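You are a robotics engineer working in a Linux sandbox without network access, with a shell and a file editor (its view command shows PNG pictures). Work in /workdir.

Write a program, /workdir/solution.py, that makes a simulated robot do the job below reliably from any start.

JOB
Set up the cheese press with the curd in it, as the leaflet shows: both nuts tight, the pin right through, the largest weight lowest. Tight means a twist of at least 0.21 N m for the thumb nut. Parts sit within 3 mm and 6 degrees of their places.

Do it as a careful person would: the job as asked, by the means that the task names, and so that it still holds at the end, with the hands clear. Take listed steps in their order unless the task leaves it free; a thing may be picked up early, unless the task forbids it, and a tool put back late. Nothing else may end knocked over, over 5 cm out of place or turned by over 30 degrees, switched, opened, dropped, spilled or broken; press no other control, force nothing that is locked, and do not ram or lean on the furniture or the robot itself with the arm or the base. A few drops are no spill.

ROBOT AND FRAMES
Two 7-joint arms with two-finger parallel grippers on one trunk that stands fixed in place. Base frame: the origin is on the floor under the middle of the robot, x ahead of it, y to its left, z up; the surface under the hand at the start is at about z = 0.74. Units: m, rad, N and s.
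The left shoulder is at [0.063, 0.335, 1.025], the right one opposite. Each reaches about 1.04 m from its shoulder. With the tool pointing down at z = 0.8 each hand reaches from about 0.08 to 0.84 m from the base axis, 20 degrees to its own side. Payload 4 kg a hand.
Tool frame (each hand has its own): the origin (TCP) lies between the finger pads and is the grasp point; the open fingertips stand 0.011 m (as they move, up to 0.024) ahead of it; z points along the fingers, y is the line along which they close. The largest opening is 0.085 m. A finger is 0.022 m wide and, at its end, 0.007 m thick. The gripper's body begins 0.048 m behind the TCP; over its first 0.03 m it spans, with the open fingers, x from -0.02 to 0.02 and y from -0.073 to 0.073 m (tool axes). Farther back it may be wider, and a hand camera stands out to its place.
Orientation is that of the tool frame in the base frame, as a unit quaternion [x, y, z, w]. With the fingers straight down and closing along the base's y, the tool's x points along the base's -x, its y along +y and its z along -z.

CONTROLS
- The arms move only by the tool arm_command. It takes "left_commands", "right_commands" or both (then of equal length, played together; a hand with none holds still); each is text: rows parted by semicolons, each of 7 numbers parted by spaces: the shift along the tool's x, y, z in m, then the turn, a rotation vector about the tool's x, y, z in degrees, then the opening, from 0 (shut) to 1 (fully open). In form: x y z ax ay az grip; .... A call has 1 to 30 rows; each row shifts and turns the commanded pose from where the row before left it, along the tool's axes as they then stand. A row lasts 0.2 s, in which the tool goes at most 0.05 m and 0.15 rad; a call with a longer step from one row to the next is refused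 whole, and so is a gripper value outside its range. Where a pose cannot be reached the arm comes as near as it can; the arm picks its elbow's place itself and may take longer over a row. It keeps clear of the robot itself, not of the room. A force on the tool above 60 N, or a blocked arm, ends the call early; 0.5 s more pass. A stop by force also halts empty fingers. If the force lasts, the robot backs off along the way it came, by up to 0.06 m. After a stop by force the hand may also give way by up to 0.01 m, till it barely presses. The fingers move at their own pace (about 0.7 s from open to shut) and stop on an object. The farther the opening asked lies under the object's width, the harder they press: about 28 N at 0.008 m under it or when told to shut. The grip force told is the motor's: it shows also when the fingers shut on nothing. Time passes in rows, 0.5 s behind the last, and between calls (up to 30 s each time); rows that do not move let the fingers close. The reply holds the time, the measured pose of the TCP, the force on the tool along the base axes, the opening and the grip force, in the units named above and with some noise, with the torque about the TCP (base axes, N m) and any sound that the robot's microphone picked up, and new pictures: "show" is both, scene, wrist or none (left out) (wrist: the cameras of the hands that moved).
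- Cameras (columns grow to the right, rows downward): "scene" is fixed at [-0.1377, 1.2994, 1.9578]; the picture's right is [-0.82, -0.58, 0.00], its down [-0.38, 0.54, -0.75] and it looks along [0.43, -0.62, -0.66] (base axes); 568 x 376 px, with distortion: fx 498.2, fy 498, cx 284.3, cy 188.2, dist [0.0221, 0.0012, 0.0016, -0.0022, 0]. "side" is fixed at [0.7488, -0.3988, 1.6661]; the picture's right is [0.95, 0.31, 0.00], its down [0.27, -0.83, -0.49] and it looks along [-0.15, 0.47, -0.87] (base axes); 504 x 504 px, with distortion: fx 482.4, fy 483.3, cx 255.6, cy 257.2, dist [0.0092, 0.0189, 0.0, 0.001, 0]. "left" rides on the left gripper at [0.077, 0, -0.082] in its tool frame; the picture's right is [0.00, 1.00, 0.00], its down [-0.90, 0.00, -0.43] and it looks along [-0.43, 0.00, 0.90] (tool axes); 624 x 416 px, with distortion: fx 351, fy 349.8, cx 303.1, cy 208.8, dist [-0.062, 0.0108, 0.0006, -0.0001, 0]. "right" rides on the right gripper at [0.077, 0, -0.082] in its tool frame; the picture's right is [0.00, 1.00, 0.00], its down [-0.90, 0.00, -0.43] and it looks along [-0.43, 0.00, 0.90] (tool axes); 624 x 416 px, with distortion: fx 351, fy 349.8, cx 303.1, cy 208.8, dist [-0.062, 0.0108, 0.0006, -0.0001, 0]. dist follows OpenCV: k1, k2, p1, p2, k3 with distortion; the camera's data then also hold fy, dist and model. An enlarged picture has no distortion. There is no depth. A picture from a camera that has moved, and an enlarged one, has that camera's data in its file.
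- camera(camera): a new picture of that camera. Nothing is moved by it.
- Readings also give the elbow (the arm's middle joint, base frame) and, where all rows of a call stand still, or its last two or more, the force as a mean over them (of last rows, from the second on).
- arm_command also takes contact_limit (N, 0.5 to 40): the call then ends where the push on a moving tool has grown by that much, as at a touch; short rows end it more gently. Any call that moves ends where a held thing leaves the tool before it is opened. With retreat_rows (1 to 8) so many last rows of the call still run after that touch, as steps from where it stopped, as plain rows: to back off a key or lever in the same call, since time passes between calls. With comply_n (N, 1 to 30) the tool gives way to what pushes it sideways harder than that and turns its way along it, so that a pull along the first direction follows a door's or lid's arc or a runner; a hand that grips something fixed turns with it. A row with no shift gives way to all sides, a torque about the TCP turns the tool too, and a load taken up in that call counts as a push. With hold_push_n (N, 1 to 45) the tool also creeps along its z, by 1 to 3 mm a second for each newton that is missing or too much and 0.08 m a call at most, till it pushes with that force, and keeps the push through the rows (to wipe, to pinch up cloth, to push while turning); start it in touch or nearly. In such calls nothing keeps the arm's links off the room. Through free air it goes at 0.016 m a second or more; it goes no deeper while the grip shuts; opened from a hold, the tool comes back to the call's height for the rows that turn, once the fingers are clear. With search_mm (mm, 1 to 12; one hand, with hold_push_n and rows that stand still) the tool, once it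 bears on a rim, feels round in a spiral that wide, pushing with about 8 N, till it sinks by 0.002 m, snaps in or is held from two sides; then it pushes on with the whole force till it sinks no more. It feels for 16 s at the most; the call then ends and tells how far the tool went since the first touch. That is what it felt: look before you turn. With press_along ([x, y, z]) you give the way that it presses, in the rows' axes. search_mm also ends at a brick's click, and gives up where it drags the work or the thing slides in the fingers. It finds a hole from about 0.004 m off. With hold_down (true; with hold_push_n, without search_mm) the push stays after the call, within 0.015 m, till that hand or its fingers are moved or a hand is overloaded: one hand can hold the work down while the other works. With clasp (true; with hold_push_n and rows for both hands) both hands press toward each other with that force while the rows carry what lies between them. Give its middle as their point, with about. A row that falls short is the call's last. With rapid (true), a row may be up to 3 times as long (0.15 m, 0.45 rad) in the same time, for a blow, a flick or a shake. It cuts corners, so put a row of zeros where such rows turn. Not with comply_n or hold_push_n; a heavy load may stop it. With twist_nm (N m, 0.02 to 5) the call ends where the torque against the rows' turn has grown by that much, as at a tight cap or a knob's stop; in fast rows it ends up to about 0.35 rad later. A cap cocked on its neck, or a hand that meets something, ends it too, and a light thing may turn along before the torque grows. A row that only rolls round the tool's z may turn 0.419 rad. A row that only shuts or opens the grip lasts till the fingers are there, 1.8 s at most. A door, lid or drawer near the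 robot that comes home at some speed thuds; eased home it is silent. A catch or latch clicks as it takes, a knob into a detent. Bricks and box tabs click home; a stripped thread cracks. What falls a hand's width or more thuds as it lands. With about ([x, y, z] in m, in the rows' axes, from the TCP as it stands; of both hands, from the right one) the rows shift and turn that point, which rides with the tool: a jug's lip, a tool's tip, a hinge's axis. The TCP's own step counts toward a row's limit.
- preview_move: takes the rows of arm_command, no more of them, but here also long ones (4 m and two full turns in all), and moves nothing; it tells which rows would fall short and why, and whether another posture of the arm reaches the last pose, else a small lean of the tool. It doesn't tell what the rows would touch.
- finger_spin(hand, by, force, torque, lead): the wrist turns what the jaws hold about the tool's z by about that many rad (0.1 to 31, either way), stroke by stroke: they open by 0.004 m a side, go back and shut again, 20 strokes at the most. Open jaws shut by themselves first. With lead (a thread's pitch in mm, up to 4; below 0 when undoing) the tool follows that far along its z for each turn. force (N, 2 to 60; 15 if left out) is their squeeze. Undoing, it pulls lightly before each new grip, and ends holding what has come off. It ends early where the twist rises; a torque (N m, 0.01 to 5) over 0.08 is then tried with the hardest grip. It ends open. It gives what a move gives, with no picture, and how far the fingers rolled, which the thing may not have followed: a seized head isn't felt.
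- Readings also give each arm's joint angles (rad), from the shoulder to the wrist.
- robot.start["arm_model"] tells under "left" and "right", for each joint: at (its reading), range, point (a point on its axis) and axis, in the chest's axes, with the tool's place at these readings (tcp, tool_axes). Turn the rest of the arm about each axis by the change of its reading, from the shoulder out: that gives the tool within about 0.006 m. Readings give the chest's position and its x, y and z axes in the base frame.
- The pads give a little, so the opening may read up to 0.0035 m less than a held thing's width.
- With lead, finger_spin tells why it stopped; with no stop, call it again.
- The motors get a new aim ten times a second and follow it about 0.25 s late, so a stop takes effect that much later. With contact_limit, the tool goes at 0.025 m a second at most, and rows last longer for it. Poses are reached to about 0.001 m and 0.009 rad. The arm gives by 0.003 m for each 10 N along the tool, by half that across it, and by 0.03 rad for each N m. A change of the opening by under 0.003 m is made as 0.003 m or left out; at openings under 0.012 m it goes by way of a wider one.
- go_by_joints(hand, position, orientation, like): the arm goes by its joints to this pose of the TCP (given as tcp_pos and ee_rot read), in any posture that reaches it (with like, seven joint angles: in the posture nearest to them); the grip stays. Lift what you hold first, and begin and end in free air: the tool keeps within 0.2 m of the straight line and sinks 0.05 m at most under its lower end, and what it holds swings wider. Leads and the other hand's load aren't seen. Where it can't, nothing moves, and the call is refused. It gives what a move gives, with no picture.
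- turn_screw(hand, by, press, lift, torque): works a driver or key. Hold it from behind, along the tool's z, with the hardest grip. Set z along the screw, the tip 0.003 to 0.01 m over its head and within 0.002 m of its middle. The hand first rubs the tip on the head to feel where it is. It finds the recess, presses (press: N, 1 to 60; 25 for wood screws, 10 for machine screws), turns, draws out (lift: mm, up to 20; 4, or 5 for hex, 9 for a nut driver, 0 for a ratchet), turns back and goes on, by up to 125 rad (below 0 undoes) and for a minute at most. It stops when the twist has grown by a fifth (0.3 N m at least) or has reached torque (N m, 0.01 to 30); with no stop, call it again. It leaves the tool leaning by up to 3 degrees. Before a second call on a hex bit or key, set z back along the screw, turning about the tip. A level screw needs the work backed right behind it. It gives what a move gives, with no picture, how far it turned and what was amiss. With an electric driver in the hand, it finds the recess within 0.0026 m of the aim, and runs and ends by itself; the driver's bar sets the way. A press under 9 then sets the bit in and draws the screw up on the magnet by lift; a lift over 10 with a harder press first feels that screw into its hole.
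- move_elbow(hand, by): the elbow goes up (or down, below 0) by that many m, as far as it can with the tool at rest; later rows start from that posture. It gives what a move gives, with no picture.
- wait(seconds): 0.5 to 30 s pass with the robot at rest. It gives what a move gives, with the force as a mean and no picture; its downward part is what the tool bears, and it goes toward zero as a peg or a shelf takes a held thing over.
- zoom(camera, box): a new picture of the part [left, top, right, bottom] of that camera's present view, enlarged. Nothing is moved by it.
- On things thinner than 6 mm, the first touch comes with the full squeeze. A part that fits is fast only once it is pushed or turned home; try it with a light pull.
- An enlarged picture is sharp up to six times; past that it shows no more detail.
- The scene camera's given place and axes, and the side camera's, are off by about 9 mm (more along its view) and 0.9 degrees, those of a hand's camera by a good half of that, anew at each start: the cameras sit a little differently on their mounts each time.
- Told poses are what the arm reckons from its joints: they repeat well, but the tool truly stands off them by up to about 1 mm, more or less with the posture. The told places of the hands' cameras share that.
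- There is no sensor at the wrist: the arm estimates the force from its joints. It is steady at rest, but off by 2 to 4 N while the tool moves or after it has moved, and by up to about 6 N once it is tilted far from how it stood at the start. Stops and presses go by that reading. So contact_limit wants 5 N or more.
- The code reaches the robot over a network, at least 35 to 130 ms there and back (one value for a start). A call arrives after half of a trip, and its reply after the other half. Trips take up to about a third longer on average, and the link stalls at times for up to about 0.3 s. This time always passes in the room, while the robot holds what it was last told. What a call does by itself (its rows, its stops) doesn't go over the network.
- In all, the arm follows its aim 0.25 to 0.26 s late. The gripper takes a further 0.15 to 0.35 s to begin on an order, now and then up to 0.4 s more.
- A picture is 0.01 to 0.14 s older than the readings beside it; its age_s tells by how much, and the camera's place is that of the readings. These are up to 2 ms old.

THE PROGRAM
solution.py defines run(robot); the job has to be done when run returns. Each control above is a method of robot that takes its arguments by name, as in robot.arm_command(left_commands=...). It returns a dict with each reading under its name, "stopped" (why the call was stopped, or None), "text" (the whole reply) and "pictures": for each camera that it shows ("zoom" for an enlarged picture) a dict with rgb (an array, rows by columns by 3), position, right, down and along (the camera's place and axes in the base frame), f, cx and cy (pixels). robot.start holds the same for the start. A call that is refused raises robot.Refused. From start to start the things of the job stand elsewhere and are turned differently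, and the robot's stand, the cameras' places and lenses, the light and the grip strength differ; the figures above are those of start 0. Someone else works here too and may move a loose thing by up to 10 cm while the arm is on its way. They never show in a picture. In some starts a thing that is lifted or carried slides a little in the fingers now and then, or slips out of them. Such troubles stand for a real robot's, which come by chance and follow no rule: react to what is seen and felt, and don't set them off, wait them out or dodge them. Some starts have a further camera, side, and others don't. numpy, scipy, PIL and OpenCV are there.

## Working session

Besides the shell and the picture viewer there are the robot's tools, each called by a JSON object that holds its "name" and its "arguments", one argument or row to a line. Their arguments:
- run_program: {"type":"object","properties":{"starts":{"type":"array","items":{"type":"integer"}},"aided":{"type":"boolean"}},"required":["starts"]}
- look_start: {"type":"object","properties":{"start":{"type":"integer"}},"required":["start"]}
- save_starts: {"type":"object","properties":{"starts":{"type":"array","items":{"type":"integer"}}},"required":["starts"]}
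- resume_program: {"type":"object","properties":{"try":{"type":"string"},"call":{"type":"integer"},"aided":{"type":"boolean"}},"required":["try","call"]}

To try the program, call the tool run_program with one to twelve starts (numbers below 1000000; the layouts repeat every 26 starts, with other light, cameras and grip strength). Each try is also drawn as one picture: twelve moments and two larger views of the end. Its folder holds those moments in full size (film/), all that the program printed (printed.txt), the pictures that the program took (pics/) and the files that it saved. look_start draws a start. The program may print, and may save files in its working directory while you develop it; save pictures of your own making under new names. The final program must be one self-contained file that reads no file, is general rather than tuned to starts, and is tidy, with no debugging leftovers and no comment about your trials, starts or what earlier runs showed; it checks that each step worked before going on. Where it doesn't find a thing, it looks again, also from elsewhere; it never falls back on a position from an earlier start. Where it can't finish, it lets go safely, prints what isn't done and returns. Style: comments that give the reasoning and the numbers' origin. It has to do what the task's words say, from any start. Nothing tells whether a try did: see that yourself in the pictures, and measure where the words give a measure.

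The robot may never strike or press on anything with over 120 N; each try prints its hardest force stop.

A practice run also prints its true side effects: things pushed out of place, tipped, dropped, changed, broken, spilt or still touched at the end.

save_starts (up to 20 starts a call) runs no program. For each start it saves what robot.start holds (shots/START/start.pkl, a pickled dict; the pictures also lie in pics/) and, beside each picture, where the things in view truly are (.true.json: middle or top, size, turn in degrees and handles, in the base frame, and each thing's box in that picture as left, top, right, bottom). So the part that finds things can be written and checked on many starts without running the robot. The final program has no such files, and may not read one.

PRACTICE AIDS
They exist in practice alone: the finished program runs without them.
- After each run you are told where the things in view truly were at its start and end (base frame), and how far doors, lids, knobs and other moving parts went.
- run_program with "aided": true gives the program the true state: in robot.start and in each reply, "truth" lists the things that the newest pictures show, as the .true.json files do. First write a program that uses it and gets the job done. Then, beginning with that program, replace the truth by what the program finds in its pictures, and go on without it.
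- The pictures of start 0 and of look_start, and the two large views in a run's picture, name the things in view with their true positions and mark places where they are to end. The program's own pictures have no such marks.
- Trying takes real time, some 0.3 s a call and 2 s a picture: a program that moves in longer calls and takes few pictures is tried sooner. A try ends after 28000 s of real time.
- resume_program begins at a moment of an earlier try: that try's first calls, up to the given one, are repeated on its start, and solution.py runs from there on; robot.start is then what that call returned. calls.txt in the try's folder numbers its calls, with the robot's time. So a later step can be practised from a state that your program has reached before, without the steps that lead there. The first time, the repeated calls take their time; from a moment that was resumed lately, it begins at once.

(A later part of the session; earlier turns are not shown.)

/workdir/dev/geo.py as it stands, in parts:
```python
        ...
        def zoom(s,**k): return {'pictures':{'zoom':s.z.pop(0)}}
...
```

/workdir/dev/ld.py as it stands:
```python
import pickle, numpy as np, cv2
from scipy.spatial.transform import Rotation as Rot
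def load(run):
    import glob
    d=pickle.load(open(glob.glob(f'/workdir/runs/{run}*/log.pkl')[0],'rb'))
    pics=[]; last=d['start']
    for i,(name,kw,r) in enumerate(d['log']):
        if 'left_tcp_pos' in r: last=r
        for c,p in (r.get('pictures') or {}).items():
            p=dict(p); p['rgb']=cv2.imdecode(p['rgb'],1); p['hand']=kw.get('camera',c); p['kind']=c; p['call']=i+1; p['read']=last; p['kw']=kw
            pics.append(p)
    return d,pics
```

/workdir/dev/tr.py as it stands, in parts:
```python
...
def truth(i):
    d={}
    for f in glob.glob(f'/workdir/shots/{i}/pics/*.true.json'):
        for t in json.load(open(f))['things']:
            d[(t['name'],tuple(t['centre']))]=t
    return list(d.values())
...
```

View /workdir/dev/v.png

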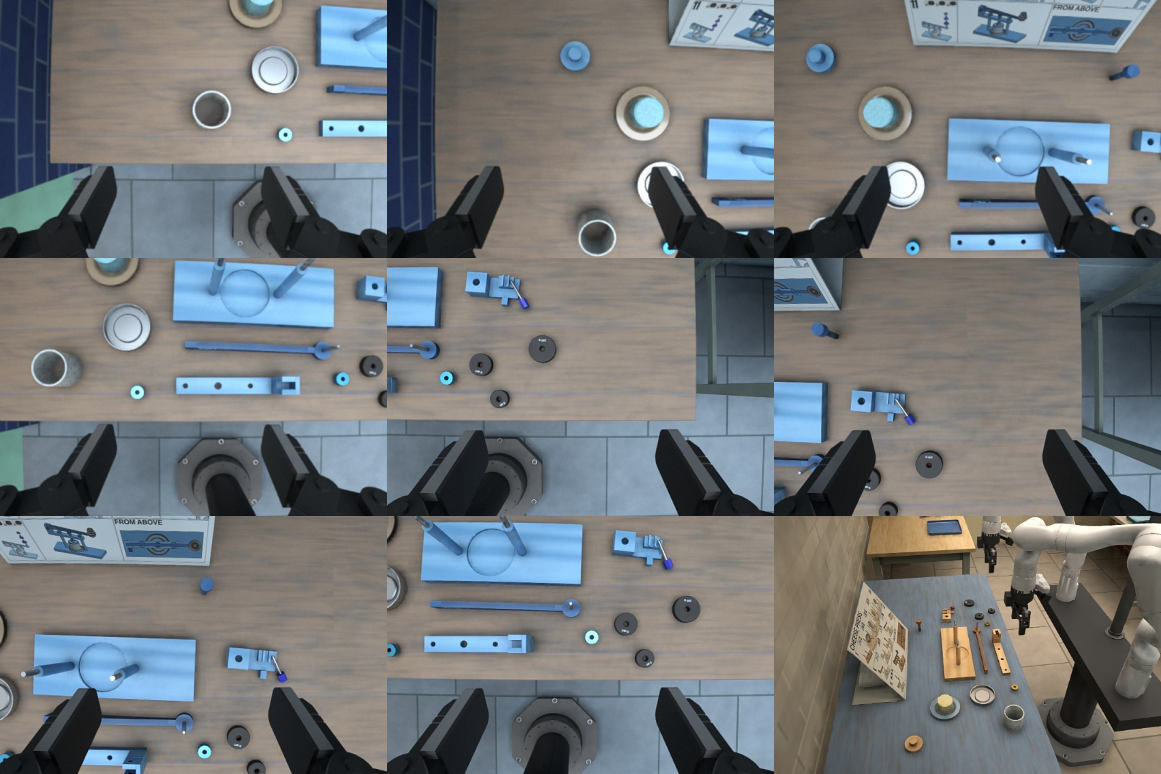

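```bash
cd /workdir; python - <<'P'
import sys; sys.path.insert(0,'dev')
from ld import *
for run in ('020_start4','020_start2','016'):
  d,p=load(run); print(run, d['start']['left_joint angles'],d['start']['right_joint angles'], d['start']['left_tcp_pos'], d['start']['right_tcp_pos'])
  for i,(n,kw,r) in enumerate(d['log'][:40]):
    if n=='arm_command':
        s='left' if 'left_commands' in kw else 'right'
        if len(kw[s+'_commands'].split(';'))>3: print(i+1,s,r[s+'_tcp_pos'],r[s+'_joint angles'],r[s+'_elbow'])
m=d['start']['arm_model']['left']; print({k:np.round(v,3).tolist() for k,v in m.items()})
P
```

```text
020_start4 [0.637, 0.583, 1.119, 1.536, -0.531, 1.356, -2.611] [-0.009, 0.59, -0.698, 1.323, 0.374, 1.36, 2.459] [0.523, 0.3463, 0.9934] [0.5253, -0.139, 1.004]
7 right [0.3601, -0.4784, 1.0569] [-0.525, 0.073, -0.068, 1.749, 0.005, 1.318, 0.742] [0.084, -0.3502, 1.4438]
8 right [0.3199, -0.5599, 1.0546] [-0.646, 0.099, 0.096, 1.726, -0.014, 1.316, 0.342] [0.0909, -0.3597, 1.4429]
9 left [0.4766, 0.4389, 1.074] [0.463, 0.059, 0.661, 1.78, 0.119, 0.991, -0.468] [0.0891, 0.3229, 1.445]
10 left [0.4651, 0.4618, 1.0784] [0.325, -0.021, 0.78, 1.868, -0.23, 0.904, 0.565] [0.0582, 0.3381, 1.4461]
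12 left [0.6951, 0.4605, 1.0793] [0.143, 0.579, 0.77, 1.18, -0.653, 1.162, 0.623] [0.2919, 0.3042, 1.3749]
14 left [0.6959, 0.1716, 1.0796] [0.738, 0.62, 0.871, 1.15, -0.483, 1.119, 0.038] [0.2489, 0.1691, 1.3651]
16 left [0.4642, 0.172, 1.0792] [1.59, 0.002, 1.096, 1.85, 0.251, 0.908, -0.614] [0.0688, 0.3228, 1.446]
18 left [0.3227, 0.5613, 1.0556] [1.307, -0.614, 1.386, 1.742, 0.604, 1.536, -0.377] [0.0079, 0.562, 1.372]
19 right [0.4718, -0.4025, 1.0662] [-0.389, -0.021, -0.133, 1.915, -0.145, 0.82, 0.333] [0.049, -0.331, 1.4449]
21 right [0.702, -0.4007, 1.0675] [-0.227, 0.511, -0.154, 1.21, 0.035, 0.984, 0.108] [0.2591, -0.3809, 1.3921]
23 right [0.7021, -0.1135, 1.0671] [0.372, 0.606, -0.056, 1.045, 0.232, 1.087, -0.469] [0.2848, -0.2482, 1.371]
25 right [0.4709, -0.1122, 1.0667] [0.593, 0.129, -0.077, 1.754, 0.353, 0.929, -0.826] [0.1069, -0.304, 1.442]
27 right [0.3178, -0.5595, 1.0572] [-0.138, 0.096, 0.658, 1.74, -0.056, 1.326, 0.401] [0.1029, -0.343, 1.443]
29 left [0.5128, 0.3522, 0.8375] [2.321, -1.133, 1.703, 1.806, 1.162, 1.353, 0.398] [0.3271, 0.598, 1.2089]
31 left [0.4705, 0.319, 0.7948] [2.363, -1.162, 1.754, 1.993, 1.26, 1.251, 0.182] [0.3421, 0.5899, 1.1979]
33 left [0.4701, 0.3199, 0.7724] [2.374, -1.199, 1.796, 2.007, 1.314, 1.223, 0.155] [0.3489, 0.5909, 1.184]
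38 left [0.4704, 0.3188, 0.7978] [2.356, -1.161, 1.747, 1.988, 1.248, 1.253, 0.194] [0.3399, 0.5921, 1.1979]
39 left [0.7045, 0.1557, 0.893] [3.056, -1.274, 1.693, 0.749, 1.276, 1.696, 0.81] [0.4601, 0.3521, 1.1541]
020_start2 [-0.469, 0.649, -1.248, 1.484, 0.616, 1.449, 2.353] [-0.103, 0.548, -0.785, 1.295, 0.38, 1.449, 2.489] [0.4942, 0.2255, 1.0199] [0.5177, -0.1645, 1.0406]
7 right [0.358, -0.4829, 1.0628] [-0.618, 0.073, -0.148, 1.731, 0.007, 1.337, 0.756] [0.0811, -0.352, 1.4452]
8 right [0.3192, -0.5597, 1.0538] [-0.721, 0.099, 0.01, 1.73, -0.002, 1.311, 0.332] [0.0881, -0.3612, 1.444]
9 left [0.4728, 0.4143, 1.0676] [-1.086, 0.197, -0.778, 1.698, -0.182, 1.098, 1.007] [0.0901, 0.403, 1.4378]
10 left [0.4669, 0.4597, 1.0646] [-1.107, 0.037, -0.668, 1.874, -0.229, 0.841, 0.56] [0.0591, 0.343, 1.445]
12 left [0.6971, 0.4593, 1.0639] [-0.562, 0.585, -0.567, 1.185, 0.272, 1.005, 0.047] [0.2509, 0.4572, 1.3781]
14 left [0.6966, 0.1697, 1.0659] [0.066, 0.578, -0.442, 1.155, 0.456, 1.059, -0.541] [0.287, 0.3207, 1.3791]
16 left [0.4669, 0.1698, 1.0646] [0.017, 0.063, -0.531, 1.845, 0.326, 0.869, -0.705] [0.0841, 0.3362, 1.445]
18 left [0.3187, 0.5595, 1.055] [-0.562, 0.094, 0.188, 1.733, -0.021, 1.314, 0.354] [0.0919, 0.356, 1.4441]
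19 right [0.4673, -0.3978, 1.0817] [-0.469, -0.042, -0.208, 1.88, -0.159, 0.881, 0.34] [0.0411, -0.326, 1.4448]
21 right [0.6973, -0.3999, 1.0836] [-0.281, 0.503, -0.248, 1.185, 0.091, 1.026, 0.058] [0.2518, -0.3908, 1.3939]
23 right [0.6967, -0.1088, 1.0829] [0.337, 0.6, -0.15, 1.009, 0.291, 1.141, -0.506] [0.286, -0.257, 1.372]
25 right [0.4668, -0.1095, 1.0823] [0.508, 0.115, -0.185, 1.721, 0.358, 0.976, -0.834] [0.104, -0.312, 1.4429]
016 [-0.367, 0.506, -0.953, 1.471, 0.415, 1.375, 2.536] [-0.019, 0.347, -0.677, 1.499, 0.22, 1.37, 2.47] [0.4941, 0.2276, 1.0277] [0.4371, -0.142, 1.0513]
7 right [0.3429, -0.4796, 1.0647] [-0.541, 0.037, -0.054, 1.763, 0.005, 1.346, 0.768] [0.07, -0.3419, 1.4452]
8 right [0.3202, -0.56, 1.0536] [-0.644, 0.101, 0.094, 1.728, -0.01, 1.314, 0.339] [0.0911, -0.3601, 1.4428]
9 left [0.4717, 0.4174, 1.0706] [-0.787, 0.145, -0.41, 1.698, -0.264, 1.124, 1.084] [0.0971, 0.3758, 1.441]
10 left [0.4664, 0.4625, 1.0655] [-0.778, 0.024, -0.333, 1.873, -0.232, 0.855, 0.555] [0.0621, 0.3401, 1.445]
12 left [0.6962, 0.4629, 1.0656] [-0.436, 0.553, -0.328, 1.166, 0.106, 1.021, 0.147] [0.2561, 0.4281, 1.3842]
14 left [0.696, 0.1727, 1.0654] [0.188, 0.553, -0.213, 1.15, 0.3, 1.047, -0.452] [0.2771, 0.2939, 1.383]
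16 left [0.466, 0.1727, 1.0663] [0.248, 0.054, -0.284, 1.838, 0.304, 0.89, -0.686] [0.0808, 0.3301, 1.445]
18 left [0.3184, 0.5588, 1.054] [-0.361, 0.098, 0.408, 1.738, -0.038, 1.319, 0.375] [0.0981, 0.3511, 1.443]
19 right [0.468, -0.3976, 1.0644] [-0.387, -0.038, -0.136, 1.943, -0.155, 0.798, 0.337] [0.0417, -0.3292, 1.4451]
21 right [0.7, -0.3985, 1.0623] [-0.234, 0.506, -0.169, 1.239, 0.047, 0.956, 0.087] [0.2558, -0.382, 1.3931]
23 right [0.6992, -0.1068, 1.0642] [0.384, 0.602, -0.063, 1.063, 0.251, 1.072, -0.506] [0.283, -0.2461, 1.372]
25 right [0.4689, -0.1085, 1.064] [0.606, 0.133, -0.084, 1.759, 0.37, 0.927, -0.86] [0.109, -0.303, 1.4419]
27 right [0.3199, -0.5601, 1.0562] [-0.136, 0.105, 0.663, 1.737, -0.065, 1.325, 0.415] [0.1058, -0.343, 1.4431]
29 left [0.4328, 0.3129, 0.858] [-0.026, 0.426, -0.086, 2.021, 0.051, 0.7, 1.215] [0.2331, 0.3399, 1.408]
31 left [0.4746, 0.3104, 0.7944] [-0.002, 0.621, -0.068, 1.948, 0.077, 0.574, 1.189] [0.3039, 0.336, 1.3671]
33 left [0.4735, 0.3108, 0.7728] [0.0, 0.667, -0.063, 1.963, 0.084, 0.513, 1.183] [0.3199, 0.335, 1.356]
35 left [0.4741, 0.3106, 0.7982] [-0.007, 0.613, -0.073, 1.948, 0.08, 0.583, 1.185] [0.301, 0.3371, 1.369]
36 left [0.5364, 0.1009, 0.9016] [0.304, 0.66, -0.243, 1.421, 0.164, 1.08, 1.239] [0.3068, 0.2589, 1.3578]
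38 left [0.6346, 0.0779, 0.8035] [0.318, 1.0, -0.197, 1.052, 0.164, 1.114, 1.311] [0.397, 0.225, 1.2529]Traceback (most recent call last):
  File "<stdin>", line 9, in <module>
    return _wrapfunc(a, 'round', decimals=decimals, out=out)
    return _wrapit(obj, method, *args, **kwds)
    result = getattr(arr, method)(*args, **kwds)
numpy._core._exceptions._UFuncOutputCastingError: Cannot cast ufunc 'multiply' output from dtype('float64') to dtype('bool') with casting rule 'same_kind'
```

```bash
cd /workdir; cat > solution.py <<'E'
def run(robot):
    def go(rows,w): return robot.arm_command(left_commands=";".join(f"{r} {w/85}" for r in rows))
    def show(o): return ' '.join(f"{x['left_gripper_width']*1000:.1f}/{x['left_grasp_force']:.1f}"+('!' if x['stopped'] else '') for x in o)
    z="0 0 0 0 0 0"
    for k in range(14):
        a=[go([z],w) for w in ((54.5,50) if k%2==0 else (50.5,))]+[go([z],50 if k%2==0 else 50.5)]
        w=50 if k%2==0 else 50.5
        o=[go(["0 0 -0.007 0 0 0"]*4+[z],w)]+[go([z],w) for k in range(2)]
        b=[go([f"0 0 {(o[-1]['left_tcp_pos'][2]-0.7932)/4} 0 0 0"]*4+[z],w if o[-1]['left_grasp_force']>0.7 else 72)]
        print(k,show(a),'| up',show(o),'| down',show(b))
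        go([z],72)
E
```

```text
(no output)
```

{"name": "resume_program", "arguments": {
  "try": "016_start19",
  "call": 74
}}

```text
start 19: the program ran to its end; ended at 272 s after 105 calls; force stops 0; side effects: none; picture: runs/021_start19/film.png
truly, at the start (base frame, m): cheese press base middle [0.591, 0.068, 0.812], turned -89.0 degrees; whey dish middle [0.43, 0.298, 0.749], turned -109.0 degrees; cheese mould middle [0.508, 0.432, 0.769], turned -152.0 degrees; round of curd middle [0.646, 0.33, 0.766], turned -88.0 degrees; wooden follower middle [0.725, 0.497, 0.754], turned 39.0 degrees; head rail middle [0.421, 0.078, 0.772], turned -86.0 degrees; press plunger middle [0.722, 0.068, 0.771], turned 133.0 degrees; press arm middle [0.48, 0.047, 0.769], turned -90.0 degrees; pivot pin middle [0.723, -0.26, 0.747], turned 88.0 degrees; large iron weight middle [0.594, -0.369, 0.746], turned -68.0 degrees; middle iron weight middle [0.558, -0.239, 0.746], turned -150.0 degrees; small iron weight middle [0.469, -0.288, 0.746], turned 111.0 degrees; thumb nut middle [0.359, 0.079, 0.747], turned -35.0 degrees; thumb nut middle [0.571, -0.131, 0.747], turned -126.0 degrees; curd saucer middle [0.646, 0.33, 0.747], turned -88.0 degrees; pin holder middle [0.652, -0.21, 0.753], turned -90.0 degrees
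truly, at the end (base frame, m): cheese press base middle [0.591, 0.068, 0.812], turned -89.0 degrees; whey dish middle [0.591, 0.087, 0.764], turned -139.0 degrees; cheese mould middle [0.592, 0.088, 0.788], turned 164.0 degrees; round of curd middle [0.645, 0.328, 0.766], turned -94.0 degrees; wooden follower middle [0.725, 0.497, 0.754], turned 39.0 degrees; head rail middle [0.421, 0.078, 0.772], turned -86.0 degrees; press plunger middle [0.722, 0.068, 0.771], turned 133.0 degrees; press arm middle [0.48, 0.047, 0.769], turned -90.0 degrees; pivot pin middle [0.723, -0.26, 0.747], turned 88.0 degrees; large iron weight middle [0.594, -0.369, 0.746], turned -68.0 degrees; middle iron weight middle [0.558, -0.239, 0.746], turned -150.0 degrees; small iron weight middle [0.469, -0.288, 0.746], turned 111.0 degrees; thumb nut middle [0.359, 0.079, 0.747], turned -35.0 degrees; thumb nut middle [0.571, -0.131, 0.747], turned -126.0 degrees; curd saucer middle [0.646, 0.33, 0.747], turned -88.0 degrees; leaflet middle [0.874, 0.086, 0.873], turned -93.0 degrees
0 55.0/1.3 60.1/0.1 52.6/7.1! | up 50.7/2.1 50.7/2.2 50.7/2.0 | down 50.7/2.1
1 51.9/2.1 51.5/1.9 | up 51.5/1.5 51.5/1.4 51.5/1.7 | down 51.5/1.8
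2 55.4/1.0 50.3/1.2 50.7/1.5! | up 50.7/2.0 50.7/2.0 50.7/2.0 | down 50.7/1.9
3 51.1/2.1 51.1/1.6 | up 50.7/1.6 50.7/1.9 50.7/1.8 | down 51.1/1.6!
4 55.0/0.1 51.5/3.8! 51.1/2.4 | up 50.7/2.0 50.7/2.6 50.7/2.1 | down 50.7/2.0
5 51.5/3.4 51.1/2.4 | up 50.7/1.8 50.7/2.0 50.7/1.7 | down 51.1/2.1
6 55.0/0.1 51.1/2.6 50.7/2.1 | up 50.7/1.9 50.7/1.6 50.7/1.8 | down 50.7/1.9!
7 60.5/0.1! 51.5/2.3 | up 51.1/1.0 51.1/1.2 51.1/1.5 | down 51.1/1.7
8 54.2/0.2 59.7/1.4! 51.1/2.1 | up 50.3/0.1 50.3/0.0 50.3/0.0 | down 72.5/0.1
9 51.5/2.3 51.1/1.5 | up 50.7/1.8 50.7/1.4 50.7/1.2 | down 51.1/2.0
10 55.4/0.2 52.6/0.7! 50.7/2.1 | up 50.3/1.5 50.3/1.0 50.3/1.6 | down 50.7/1.8
11 51.5/1.7 51.5/1.1 | up 51.1/1.5 51.1/1.5 51.1/0.9 | down 51.1/1.4
12 54.2/0.2 50.3/0.1 51.9/4.1! | up 50.7/2.0 50.7/1.4 50.7/1.4 | down 51.1/2.4
13 51.5/2.7 51.1/2.0 | up 51.1/1.5 51.1/1.1 51.1/1.2 | down 51.1/1.9
```

```bash
cd /workdir; cat > solution.py <<'E'
def run(robot):
    def go(rows,w): return robot.arm_command(left_commands=";".join(f"{r} {w/85}" for r in rows))
    def show(o): return ' '.join(f"{x['left_gripper_width']*1000:.1f}/{x['left_grasp_force']:.1f}"+('!' if x['stopped'] else '') for x in o)
    z="0 0 0 0 0 0"
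    for k in range(20):
        w=49
        if k%2: a=[robot.arm_command(left_commands=";".join(f"{z} {v/85}" for v in (64,58,55,52,49,49)))]
        else: a=[go([z],w)]
        a+=[robot.wait(seconds=0.5)]
        o=[go(["0 0 -0.007 0 0 0"]*4+[z],w)]+[go(["0.03 0 0 0 0 0","0.03 0 0 0 0 0","-0.03 0 0 0 0 0","-0.03 0 0 0 0 0",z],w)]
        b=[go([f"0 0 {(o[-1]['left_tcp_pos'][2]-0.7932)/4} 0 0 0"]*4+[z],w if o[-1]['left_grasp_force']>0.7 else 72)]
        print(k,show(a),'| up',show(o),'| down',show(b))
        go([z],72)
    robot.zoom(camera='left',box=[150,130,465,340])
E
```

```text
(no output)
```

{"name": "resume_program", "arguments": {
  "try": "016_start19",
  "call": 74
}}

```text
start 19: the program ran to its end; ended at 332 s after 121 calls; force stops 0; side effects: none; picture: runs/022_start19/film.png
truly, at the start (base frame, m): cheese press base middle [0.591, 0.068, 0.812], turned -89.0 degrees; whey dish middle [0.43, 0.298, 0.749], turned -109.0 degrees; cheese mould middle [0.508, 0.432, 0.769], turned -152.0 degrees; round of curd middle [0.646, 0.33, 0.766], turned -88.0 degrees; wooden follower middle [0.725, 0.497, 0.754], turned 39.0 degrees; head rail middle [0.421, 0.078, 0.772], turned -86.0 degrees; press plunger middle [0.722, 0.068, 0.771], turned 133.0 degrees; press arm middle [0.48, 0.047, 0.769], turned -90.0 degrees; pivot pin middle [0.723, -0.26, 0.747], turned 88.0 degrees; large iron weight middle [0.594, -0.369, 0.746], turned -68.0 degrees; middle iron weight middle [0.558, -0.239, 0.746], turned -150.0 degrees; small iron weight middle [0.469, -0.288, 0.746], turned 111.0 degrees; thumb nut middle [0.359, 0.079, 0.747], turned -35.0 degrees; thumb nut middle [0.571, -0.131, 0.747], turned -126.0 degrees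; curd saucer middle [0.646, 0.33, 0.747], turned -88.0 degrees; pin holder middle [0.652, -0.21, 0.753], turned -90.0 degrees
truly, at the end (base frame, m): cheese press base middle [0.591, 0.068, 0.812], turned -89.0 degrees; whey dish middle [0.591, 0.087, 0.764], turned -139.0 degrees; cheese mould middle [0.592, 0.088, 0.788], turned 164.0 degrees; round of curd middle [0.644, 0.329, 0.766], turned -94.0 degrees; wooden follower middle [0.725, 0.497, 0.754], turned 39.0 degrees; head rail middle [0.421, 0.078, 0.772], turned -86.0 degrees; press plunger middle [0.722, 0.068, 0.771], turned 133.0 degrees; press arm middle [0.48, 0.047, 0.769], turned -90.0 degrees; pivot pin middle [0.723, -0.26, 0.747], turned 88.0 degrees; large iron weight middle [0.594, -0.369, 0.746], turned -68.0 degrees; middle iron weight middle [0.558, -0.239, 0.746], turned -150.0 degrees; small iron weight middle [0.469, -0.288, 0.746], turned 111.0 degrees; thumb nut middle [0.359, 0.079, 0.747], turned -35.0 degrees; thumb nut middle [0.571, -0.131, 0.747], turned -126.0 degrees; curd saucer middle [0.645, 0.329, 0.747], turned -88.0 degrees; leaflet middle [0.874, 0.086, 0.873], turned -93.0 degrees
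0 49.9/3.4 49.9/3.4 | up 49.9/2.7 49.9/2.8 | down 49.9/3.1
1 58.9/1.4! 49.9/3.7 | up 49.9/2.6 49.9/2.9 | down 49.9/3.8
2 49.9/3.5 49.9/3.3 | up 49.9/3.2 49.9/3.3 | down 49.9/3.1
3 57.3/0.0 50.3/3.6 | up 49.9/1.9 49.9/1.8 | down 49.9/2.7
4 50.3/3.7 50.3/3.0 | up 49.9/2.0 49.9/1.6 | down 49.9/2.1
5 51.5/4.4! 49.9/2.2 | up 49.5/2.0 49.9/2.1 | down 49.9/1.8
6 50.3/3.0 49.9/1.8 | up 49.9/1.7 49.9/2.0 | down 49.9/1.8
7 51.5/0.0 49.1/3.3 | up 53.4/2.1! 49.5/0.1 | down 72.5/0.1
8 49.5/2.4 49.5/2.2 | up 49.5/1.7 49.5/2.0 | down 49.5/2.7
9 44.1/10.2 49.9/5.5 | up 49.1/0.0! 49.5/0.0 | down 72.5/0.1
10 49.9/2.5 49.9/2.4 | up 49.5/1.6 49.5/1.7 | down 49.5/1.7
11 58.9/1.1! 49.9/2.0 | up 49.5/1.9 49.5/1.9 | down 49.5/1.6
12 49.5/2.7 49.1/2.3 | up 49.1/1.7 49.1/2.1 | down 49.5/2.5
13 57.7/1.2! 49.5/2.1 | up 49.5/2.1 49.5/2.0 | down 49.5/1.5
14 49.9/2.8 49.5/2.3 | up 49.5/1.0 49.5/1.6 | down 49.9/2.2
15 52.6/2.9! 49.5/1.9 | up 49.5/2.1 49.5/2.0 | down 49.5/1.9
16 49.5/3.9 58.9/0.1 | up 49.5/1.5 49.5/2.3 | down 49.5/2.0
17 48.4/0.1 50.3/2.0 | up 49.9/1.9 49.9/1.7 | down 49.9/1.8
18 50.3/2.2 49.9/2.1 | up 49.9/1.1 49.9/1.4 | down 49.9/2.1
19 58.5/1.1! 49.9/2.2 | up 49.5/1.5 49.5/1.7 | down 49.5/2.0
```

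```bash
cd /workdir; cat > solution.py <<'E'
def run(robot):
    def go(rows,w): return robot.arm_command(left_commands=";".join(f"{r} {w/85}" for r in rows))
    def show(o): return ' '.join(f"{x['left_gripper_width']*1000:.1f}/{x['left_grasp_force']:.1f}"+('!' if x['stopped'] else '') for x in o)
    z="0 0 0 0 0 0"
    print(show([go([z],36),robot.wait(seconds=1),robot.wait(seconds=1),go([z],72),robot.wait(seconds=2)]))
    go(["0 0 -0.03 0 0 0"],72)
    robot.zoom(camera='left',box=[150,130,465,340])
E
```

```text
(no output)
```

{"name": "resume_program", "arguments": {
  "try": "016_start19",
  "call": 74
}}

```text
start 19: the program ran to its end; ended at 160 s after 7 calls; force stops 0; side effects: curd round broken; picture: runs/023_start19/film.png
truly, at the start (base frame, m): cheese press base middle [0.591, 0.068, 0.812], turned -89.0 degrees; whey dish middle [0.43, 0.298, 0.749], turned -109.0 degrees; cheese mould middle [0.508, 0.432, 0.769], turned -152.0 degrees; round of curd middle [0.646, 0.33, 0.766], turned -88.0 degrees; wooden follower middle [0.725, 0.497, 0.754], turned 39.0 degrees; head rail middle [0.421, 0.078, 0.772], turned -86.0 degrees; press plunger middle [0.722, 0.068, 0.771], turned 133.0 degrees; press arm middle [0.48, 0.047, 0.769], turned -90.0 degrees; pivot pin middle [0.723, -0.26, 0.747], turned 88.0 degrees; large iron weight middle [0.594, -0.369, 0.746], turned -68.0 degrees; middle iron weight middle [0.558, -0.239, 0.746], turned -150.0 degrees; small iron weight middle [0.469, -0.288, 0.746], turned 111.0 degrees; thumb nut middle [0.359, 0.079, 0.747], turned -35.0 degrees; thumb nut middle [0.571, -0.131, 0.747], turned -126.0 degrees; curd saucer middle [0.646, 0.33, 0.747], turned -88.0 degrees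; pin holder middle [0.652, -0.21, 0.753], turned -90.0 degrees
truly, at the end (base frame, m): cheese press base middle [0.591, 0.068, 0.812], turned -89.0 degrees; whey dish middle [0.591, 0.087, 0.764], turned -139.0 degrees; cheese mould middle [0.592, 0.088, 0.788], turned 164.0 degrees; round of curd middle [0.647, 0.33, 0.766], turned -88.0 degrees; wooden follower middle [0.725, 0.497, 0.754], turned 39.0 degrees; head rail middle [0.421, 0.078, 0.772], turned -86.0 degrees; press plunger middle [0.722, 0.068, 0.771], turned 133.0 degrees; press arm middle [0.48, 0.047, 0.769], turned -90.0 degrees; pivot pin middle [0.723, -0.26, 0.747], turned 88.0 degrees; large iron weight middle [0.594, -0.369, 0.746], turned -68.0 degrees; middle iron weight middle [0.558, -0.239, 0.746], turned -150.0 degrees; small iron weight middle [0.469, -0.288, 0.746], turned 111.0 degrees; thumb nut middle [0.359, 0.079, 0.747], turned -35.0 degrees; thumb nut middle [0.571, -0.131, 0.747], turned -126.0 degrees; curd saucer middle [0.646, 0.33, 0.747], turned -88.0 degrees; leaflet middle [0.874, 0.086, 0.873], turned -93.0 degrees
43.3/15.1 40.2/11.1 40.2/11.5 72.9/0.0 72.9/0.1
```

```bash
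cd /workdir
python - <<'P'
import sys; sys.path.insert(0,'dev')
from ld import *
d,p=load('016')
m=d['start']['arm_model']['left']
for k,v in m.items():
    try: print(k,np.round(np.array(v,float),3).tolist())
    except Exception: print(k,v)
# red blobs in survey pictures
ims=[]
for run in ('020_start2','020_start4','016','012_start0','012_start7','012_start17','012_start18'):
    d,p=load(run)
    for q in p:
        if q['kind']=='zoom': continue
        im=cv2.GaussianBlur(q['rgb'].astype(np.float32),(0,0),1.2); r=im[...,0]/(im[...,1]+im[...,2]+20)
        n,lab,st,ce=cv2.connectedComponentsWithStats((r>1.2).astype(np.uint8))
        o=[(int(s[4]),round(float(r[lab==i].max()),2),im[lab==i].mean(0).astype(int).tolist()) for i,s in enumerate(st) if i and s[4]>25]
        print(run,q['call'],'p99.5 %.2f'%np.percentile(r,99.5),o[:4])
P
```

```text
at [-0.367, 0.506, -0.954, 1.472, 0.416, 1.376, 2.536]
range [[-3.054, 3.054], [-2.199, 2.199], [-3.054, 3.054], [0.035, 2.531], [-3.054, 3.054], [-2.042, 2.042], [-3.054, 3.054]]
point [[0.06, 0.33, -0.128], [0.058, 0.335, 0.0], [0.151, 0.378, 0.184], [0.243, 0.409, 0.37], [0.408, 0.287, 0.333], [0.494, 0.228, 0.312], [0.494, 0.228, 0.145]]
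axis [[0.0, 0.0, -1.0], [-0.358, 0.934, 0.0], [0.453, 0.174, 0.874], [0.458, 0.796, -0.396], [0.806, -0.56, -0.193], [0.571, 0.821, 0.001], [0.002, 0.0, -1.0]]
slides [0.0, 0.0, 0.0, 0.0, 0.0, 0.0, 0.0]
tcp [0.494, 0.228, 0.003]
tool_axes [[-1.0, 0.002, -0.002], [0.002, 1.0, 0.0], [0.002, 0.0, -1.0]]
020_start2 11 p99.5 0.82 []
020_start2 13 p99.5 0.82 []
020_start2 15 p99.5 0.78 []
020_start2 17 p99.5 0.78 []
020_start2 20 p99.5 0.76 []
020_start2 22 p99.5 0.75 [(37, 1.46, [144, 47, 40])]
020_start2 24 p99.5 0.80 [(80, 1.38, [181, 64, 56])]
020_start2 26 p99.5 0.79 [(63, 1.36, [185, 66, 58])]
020_start4 11 p99.5 0.73 []
020_start4 13 p99.5 0.72 []
020_start4 15 p99.5 0.70 [(30, 1.27, [137, 47, 43])]
020_start4 17 p99.5 0.72 [(114, 1.43, [147, 49, 41])]
020_start4 20 p99.5 0.69 [(99, 1.39, [148, 50, 43])]
020_start4 22 p99.5 0.66 [(36, 1.33, [139, 47, 42])]
020_start4 24 p99.5 0.71 []
020_start4 26 p99.5 0.71 [(89, 1.31, [152, 54, 47])]
016 11 p99.5 0.87 []
016 13 p99.5 0.88 []
016 15 p99.5 0.79 []
016 17 p99.5 0.81 []
016 20 p99.5 0.76 [(102, 1.63, [190, 61, 49])]
016 22 p99.5 0.73 [(48, 1.46, [156, 54, 44])]
016 24 p99.5 0.82 []
016 26 p99.5 0.84 [(93, 1.6, [176, 57, 46])]
012_start0 8 p99.5 0.81 []
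012_start0 10 p99.5 0.80 []
012_start0 12 p99.5 0.78 [(113, 1.53, [147, 47, 39])]
012_start0 14 p99.5 0.79 []
012_start0 17 p99.5 0.56 []
012_start0 19 p99.5 0.73 [(82, 1.36, [169, 59, 51])]
012_start0 21 p99.5 0.76 [(92, 1.43, [168, 56, 48])]
012_start0 23 p99.5 0.76 []
012_start7 8 p99.5 0.82 []
012_start7 10 p99.5 0.82 []
012_start7 12 p99.5 0.78 []
012_start7 14 p99.5 0.80 [(83, 1.42, [185, 65, 56])]
012_start7 17 p99.5 0.75 [(82, 1.49, [155, 53, 44])]
012_start7 19 p99.5 0.75 []
012_start7 21 p99.5 0.74 []
012_start7 23 p99.5 0.77 [(71, 1.36, [167, 59, 50])]
012_start17 8 p99.5 0.85 []
012_start17 10 p99.5 0.85 []
012_start17 12 p99.5 0.75 []
012_start17 14 p99.5 0.77 []
012_start17 17 p99.5 0.79 []
012_start17 19 p99.5 0.78 [(40, 1.34, [209, 77, 67])]
012_start17 21 p99.5 0.77 [(137, 1.5, [187, 65, 53])]
012_start17 23 p99.5 0.79 []
012_start18 8 p99.5 0.85 []
012_start18 10 p99.5 0.86 []
012_start18 12 p99.5 0.80 []
012_start18 14 p99.5 0.81 []
012_start18 17 p99.5 0.77 []
012_start18 19 p99.5 0.78 []
012_start18 21 p99.5 0.76 [(32, 1.3, [155, 55, 48])]
012_start18 23 p99.5 0.75 [(31, 1.23, [164, 61, 53])]
```

```bash
cd /workdir; cat dev/tr.py | head -20; python - <<'P'
import sys; sys.path.insert(0,'dev')
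from tr import truth
import numpy as np
for i in range(26):
    T={t['name']:t for t in truth(i)}; p=T['pivot pin']; h=T['pin holder']
    a=np.radians(h['yaw']); d=np.array(p['centre'][:2])-h['centre'][:2]; loc=np.array([[np.cos(a),np.sin(a)],[-np.sin(a),np.cos(a)]])@d*1000
    print(i,'pin',p['centre'],'yaw',p['yaw'],'tilt',p['tilt'],p['foot_top_z'],'| in holder frame',loc.round(),'rel yaw',(p['yaw']-h['yaw']+180)%360-180, '| base', T['cheese press base']['centre'][:2], T['cheese press base']['yaw'], 'leaflet' in T and (T['leaflet']['centre'],T['leaflet']['yaw']))
P
```

```text
import json,glob
def truth(i):
    d={}
    for f in glob.glob(f'/workdir/shots/{i}/pics/*.true.json'):
        for t in json.load(open(f))['things']:
            d[(t['name'],tuple(t['centre']))]=t
    return list(d.values())
if __name__=='__main__':
    names=sorted({t['name'] for i in range(26) for t in truth(i)})
    for n in names:
        print(n, {tuple(t['size']) for i in range(26) for t in truth(i) if t['name']==n})
        s=''
        for i in range(26):
            for t in truth(i):
                if t['name']==n: s+=f" {i}:({t['centre'][0]:.2f},{t['centre'][1]:.2f},{t['centre'][2]:.3f},{t['yaw']:.0f}"+(f",t{t['tilt']}" if t['tilt'] else '')+')'
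        print(s)
0 pin [0.816, -0.18, 0.747] yaw -108.0 tilt 135 [0.737, 0.758] | in holder frame [ 54. -36.] rel yaw -52.0 | base [0.744, 0.165] -66.0 False
1 pin [0.779, -0.273, 0.747] yaw -120.0 tilt 0 [0.74, 0.755] | in holder frame [ 69. -30.] rel yaw -24.0 | base [0.694, 0.009] -89.0 False
2 pin [0.684, -0.288, 0.755] yaw -60.0 tilt 15 [0.74, 0.769] | in holder frame [53. -5.] rel yaw 35.0 | base [0.686, 0.037] -92.0 FalseTraceback (most recent call last):
  File "<stdin>", line 5, in <module>
KeyError: 'pin holder'
```

```bash
cd /workdir; python - <<'P'
import sys; sys.path.insert(0,'dev')
from tr import truth
import numpy as np
for i in range(26):
    T={t['name']:t for t in truth(i)}; p=T.get('pivot pin'); h=T.get('pin holder')
    if not p or not h: print(i,p,h); continue
    a=np.radians(h['yaw']); d=np.array(p['centre'][:2])-h['centre'][:2]; loc=np.array([[np.cos(a),np.sin(a)],[-np.sin(a),np.cos(a)]])@d*1000
    print(i,'pin',p['centre'],'yaw',p['yaw'],'tilt',p['tilt'],p['foot_top_z'],'| holder frame',loc.round(),'rel yaw',(p['yaw']-h['yaw']+180)%360-180, '| base', T['cheese press base']['centre'][:2], T['cheese press base']['yaw'])
P
```

```text
0 pin [0.816, -0.18, 0.747] yaw -108.0 tilt 135 [0.737, 0.758] | holder frame [ 54. -36.] rel yaw -52.0 | base [0.744, 0.165] -66.0
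1 pin [0.779, -0.273, 0.747] yaw -120.0 tilt 0 [0.74, 0.755] | holder frame [ 69. -30.] rel yaw -24.0 | base [0.694, 0.009] -89.0
2 pin [0.684, -0.288, 0.755] yaw -60.0 tilt 15 [0.74, 0.769] | holder frame [53. -5.] rel yaw 35.0 | base [0.686, 0.037] -92.0
3 {'name': 'pivot pin', 'centre': [0.709, -0.213, 0.747], 'size': [0.015, 0.06, 0.015], 'yaw': 90.0, 'tilt': 0, 'foot_top_z': [0.74, 0.755], 'box': [-20, 260, 3, 297]} None
4 pin [0.708, -0.155, 0.76] yaw -102.0 tilt 0 [0.753, 0.767] | holder frame [24.  1.] rel yaw 0.0 | base [0.665, 0.115] -85.0
5 pin [0.818, -0.265, 0.75] yaw 100.0 tilt 5 [0.74, 0.76] | holder frame [ 6. 40.] rel yaw -180.0 | base [0.649, 0.01] -86.0
6 pin [0.687, -0.193, 0.747] yaw -135.0 tilt 0 [0.74, 0.755] | holder frame [ 33. -65.] rel yaw -45.0 | base [0.68, 0.096] -92.0
7 pin [0.635, -0.217, 0.747] yaw 98.0 tilt 0 [0.74, 0.755] | holder frame [  7. -67.] rel yaw -172.0 | base [0.708, 0.038] 90.0
8 pin [0.621, -0.168, 0.747] yaw 127.0 tilt 0 [0.74, 0.755] | holder frame [   8. -131.] rel yaw -143.0 | base [0.743, 0.112] -90.0
9 pin [0.627, -0.13, 0.747] yaw -126.0 tilt 0 [0.74, 0.755] | holder frame [ 20. -75.] rel yaw -36.0 | base [0.685, 0.132] -81.0
10 {'name': 'pivot pin', 'centre': [0.835, -0.24, 0.747], 'size': [0.015, 0.06, 0.015], 'yaw': -161.0, 'tilt': 0, 'foot_top_z': [0.74, 0.755], 'box': [-23, 345, 6, 360]} None
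11 pin [0.579, -0.318, 0.747] yaw -108.0 tilt 0 [0.74, 0.755] | holder frame [  8. -73.] rel yaw -18.0 | base [0.62, -0.041] -90.0
12 pin [0.634, -0.186, 0.747] yaw 52.0 tilt 0 [0.74, 0.755] | holder frame [-24. -68.] rel yaw 142.0 | base [0.665, 0.034] -94.0
13 pin [0.892, -0.189, 0.747] yaw 154.0 tilt 0 [0.74, 0.755] | holder frame [29. 90.] rel yaw -116.0 | base [0.744, 0.115] -89.0
14 {'name': 'pivot pin', 'centre': [0.834, -0.104, 0.747], 'size': [0.015, 0.06, 0.015], 'yaw': 119.0, 'tilt': 45, 'foot_top_z': [0.737, 0.758]} None
15 pin [0.488, -0.188, 0.747] yaw -70.0 tilt 0 [0.74, 0.755] | holder frame [ -22. -164.] rel yaw 20.0 | base [0.606, 0.065] -82.0
16 pin [0.559, -0.328, 0.747] yaw -111.0 tilt 0 [0.74, 0.755] | holder frame [ 18. -93.] rel yaw -21.0 | base [0.597, -0.038] -88.0
17 pin [0.766, -0.345, 0.753] yaw 164.0 tilt 23 [0.734, 0.772] | holder frame [ 49. -23.] rel yaw -99.0 | base [0.728, -0.056] -82.0
18 pin [0.638, -0.362, 0.75] yaw -81.0 tilt 5 [0.74, 0.76] | holder frame [ 49. -24.] rel yaw 2.0 | base [0.594, -0.058] -92.0
19 pin [0.723, -0.26, 0.747] yaw 88.0 tilt 0 [0.74, 0.755] | holder frame [50. 71.] rel yaw 178.0 | base [0.591, 0.068] -89.0
20 pin [0.733, -0.247, 0.747] yaw -129.0 tilt 0 [0.74, 0.755] | holder frame [ 45. -47.] rel yaw -57.0 | base [0.738, 0.076] -85.0
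21 pin [0.658, -0.17, 0.747] yaw -11.0 tilt 0 [0.74, 0.755] | holder frame [ 10. -94.] rel yaw 79.0 | base [0.721, 0.108] -98.0
22 {'name': 'pivot pin', 'centre': [0.819, -0.212, 0.747], 'size': [0.015, 0.06, 0.015], 'yaw': 9.0, 'tilt': 0, 'foot_top_z': [0.74, 0.755]} None
23 pin [0.755, -0.361, 0.747] yaw -113.0 tilt 0 [0.74, 0.755] | holder frame [ 51. 103.] rel yaw -23.0 | base [0.646, -0.052] -82.0
24 pin [0.654, -0.238, 0.747] yaw 49.0 tilt 0 [0.74, 0.755] | holder frame [-22. -98.] rel yaw 139.0 | base [0.734, 0.009] 101.0
25 pin [0.685, -0.202, 0.747] yaw 65.0 tilt 0 [0.74, 0.755] | holder frame [ 59. -10.] rel yaw 178.0 | base [0.635, 0.084] -86.0
```

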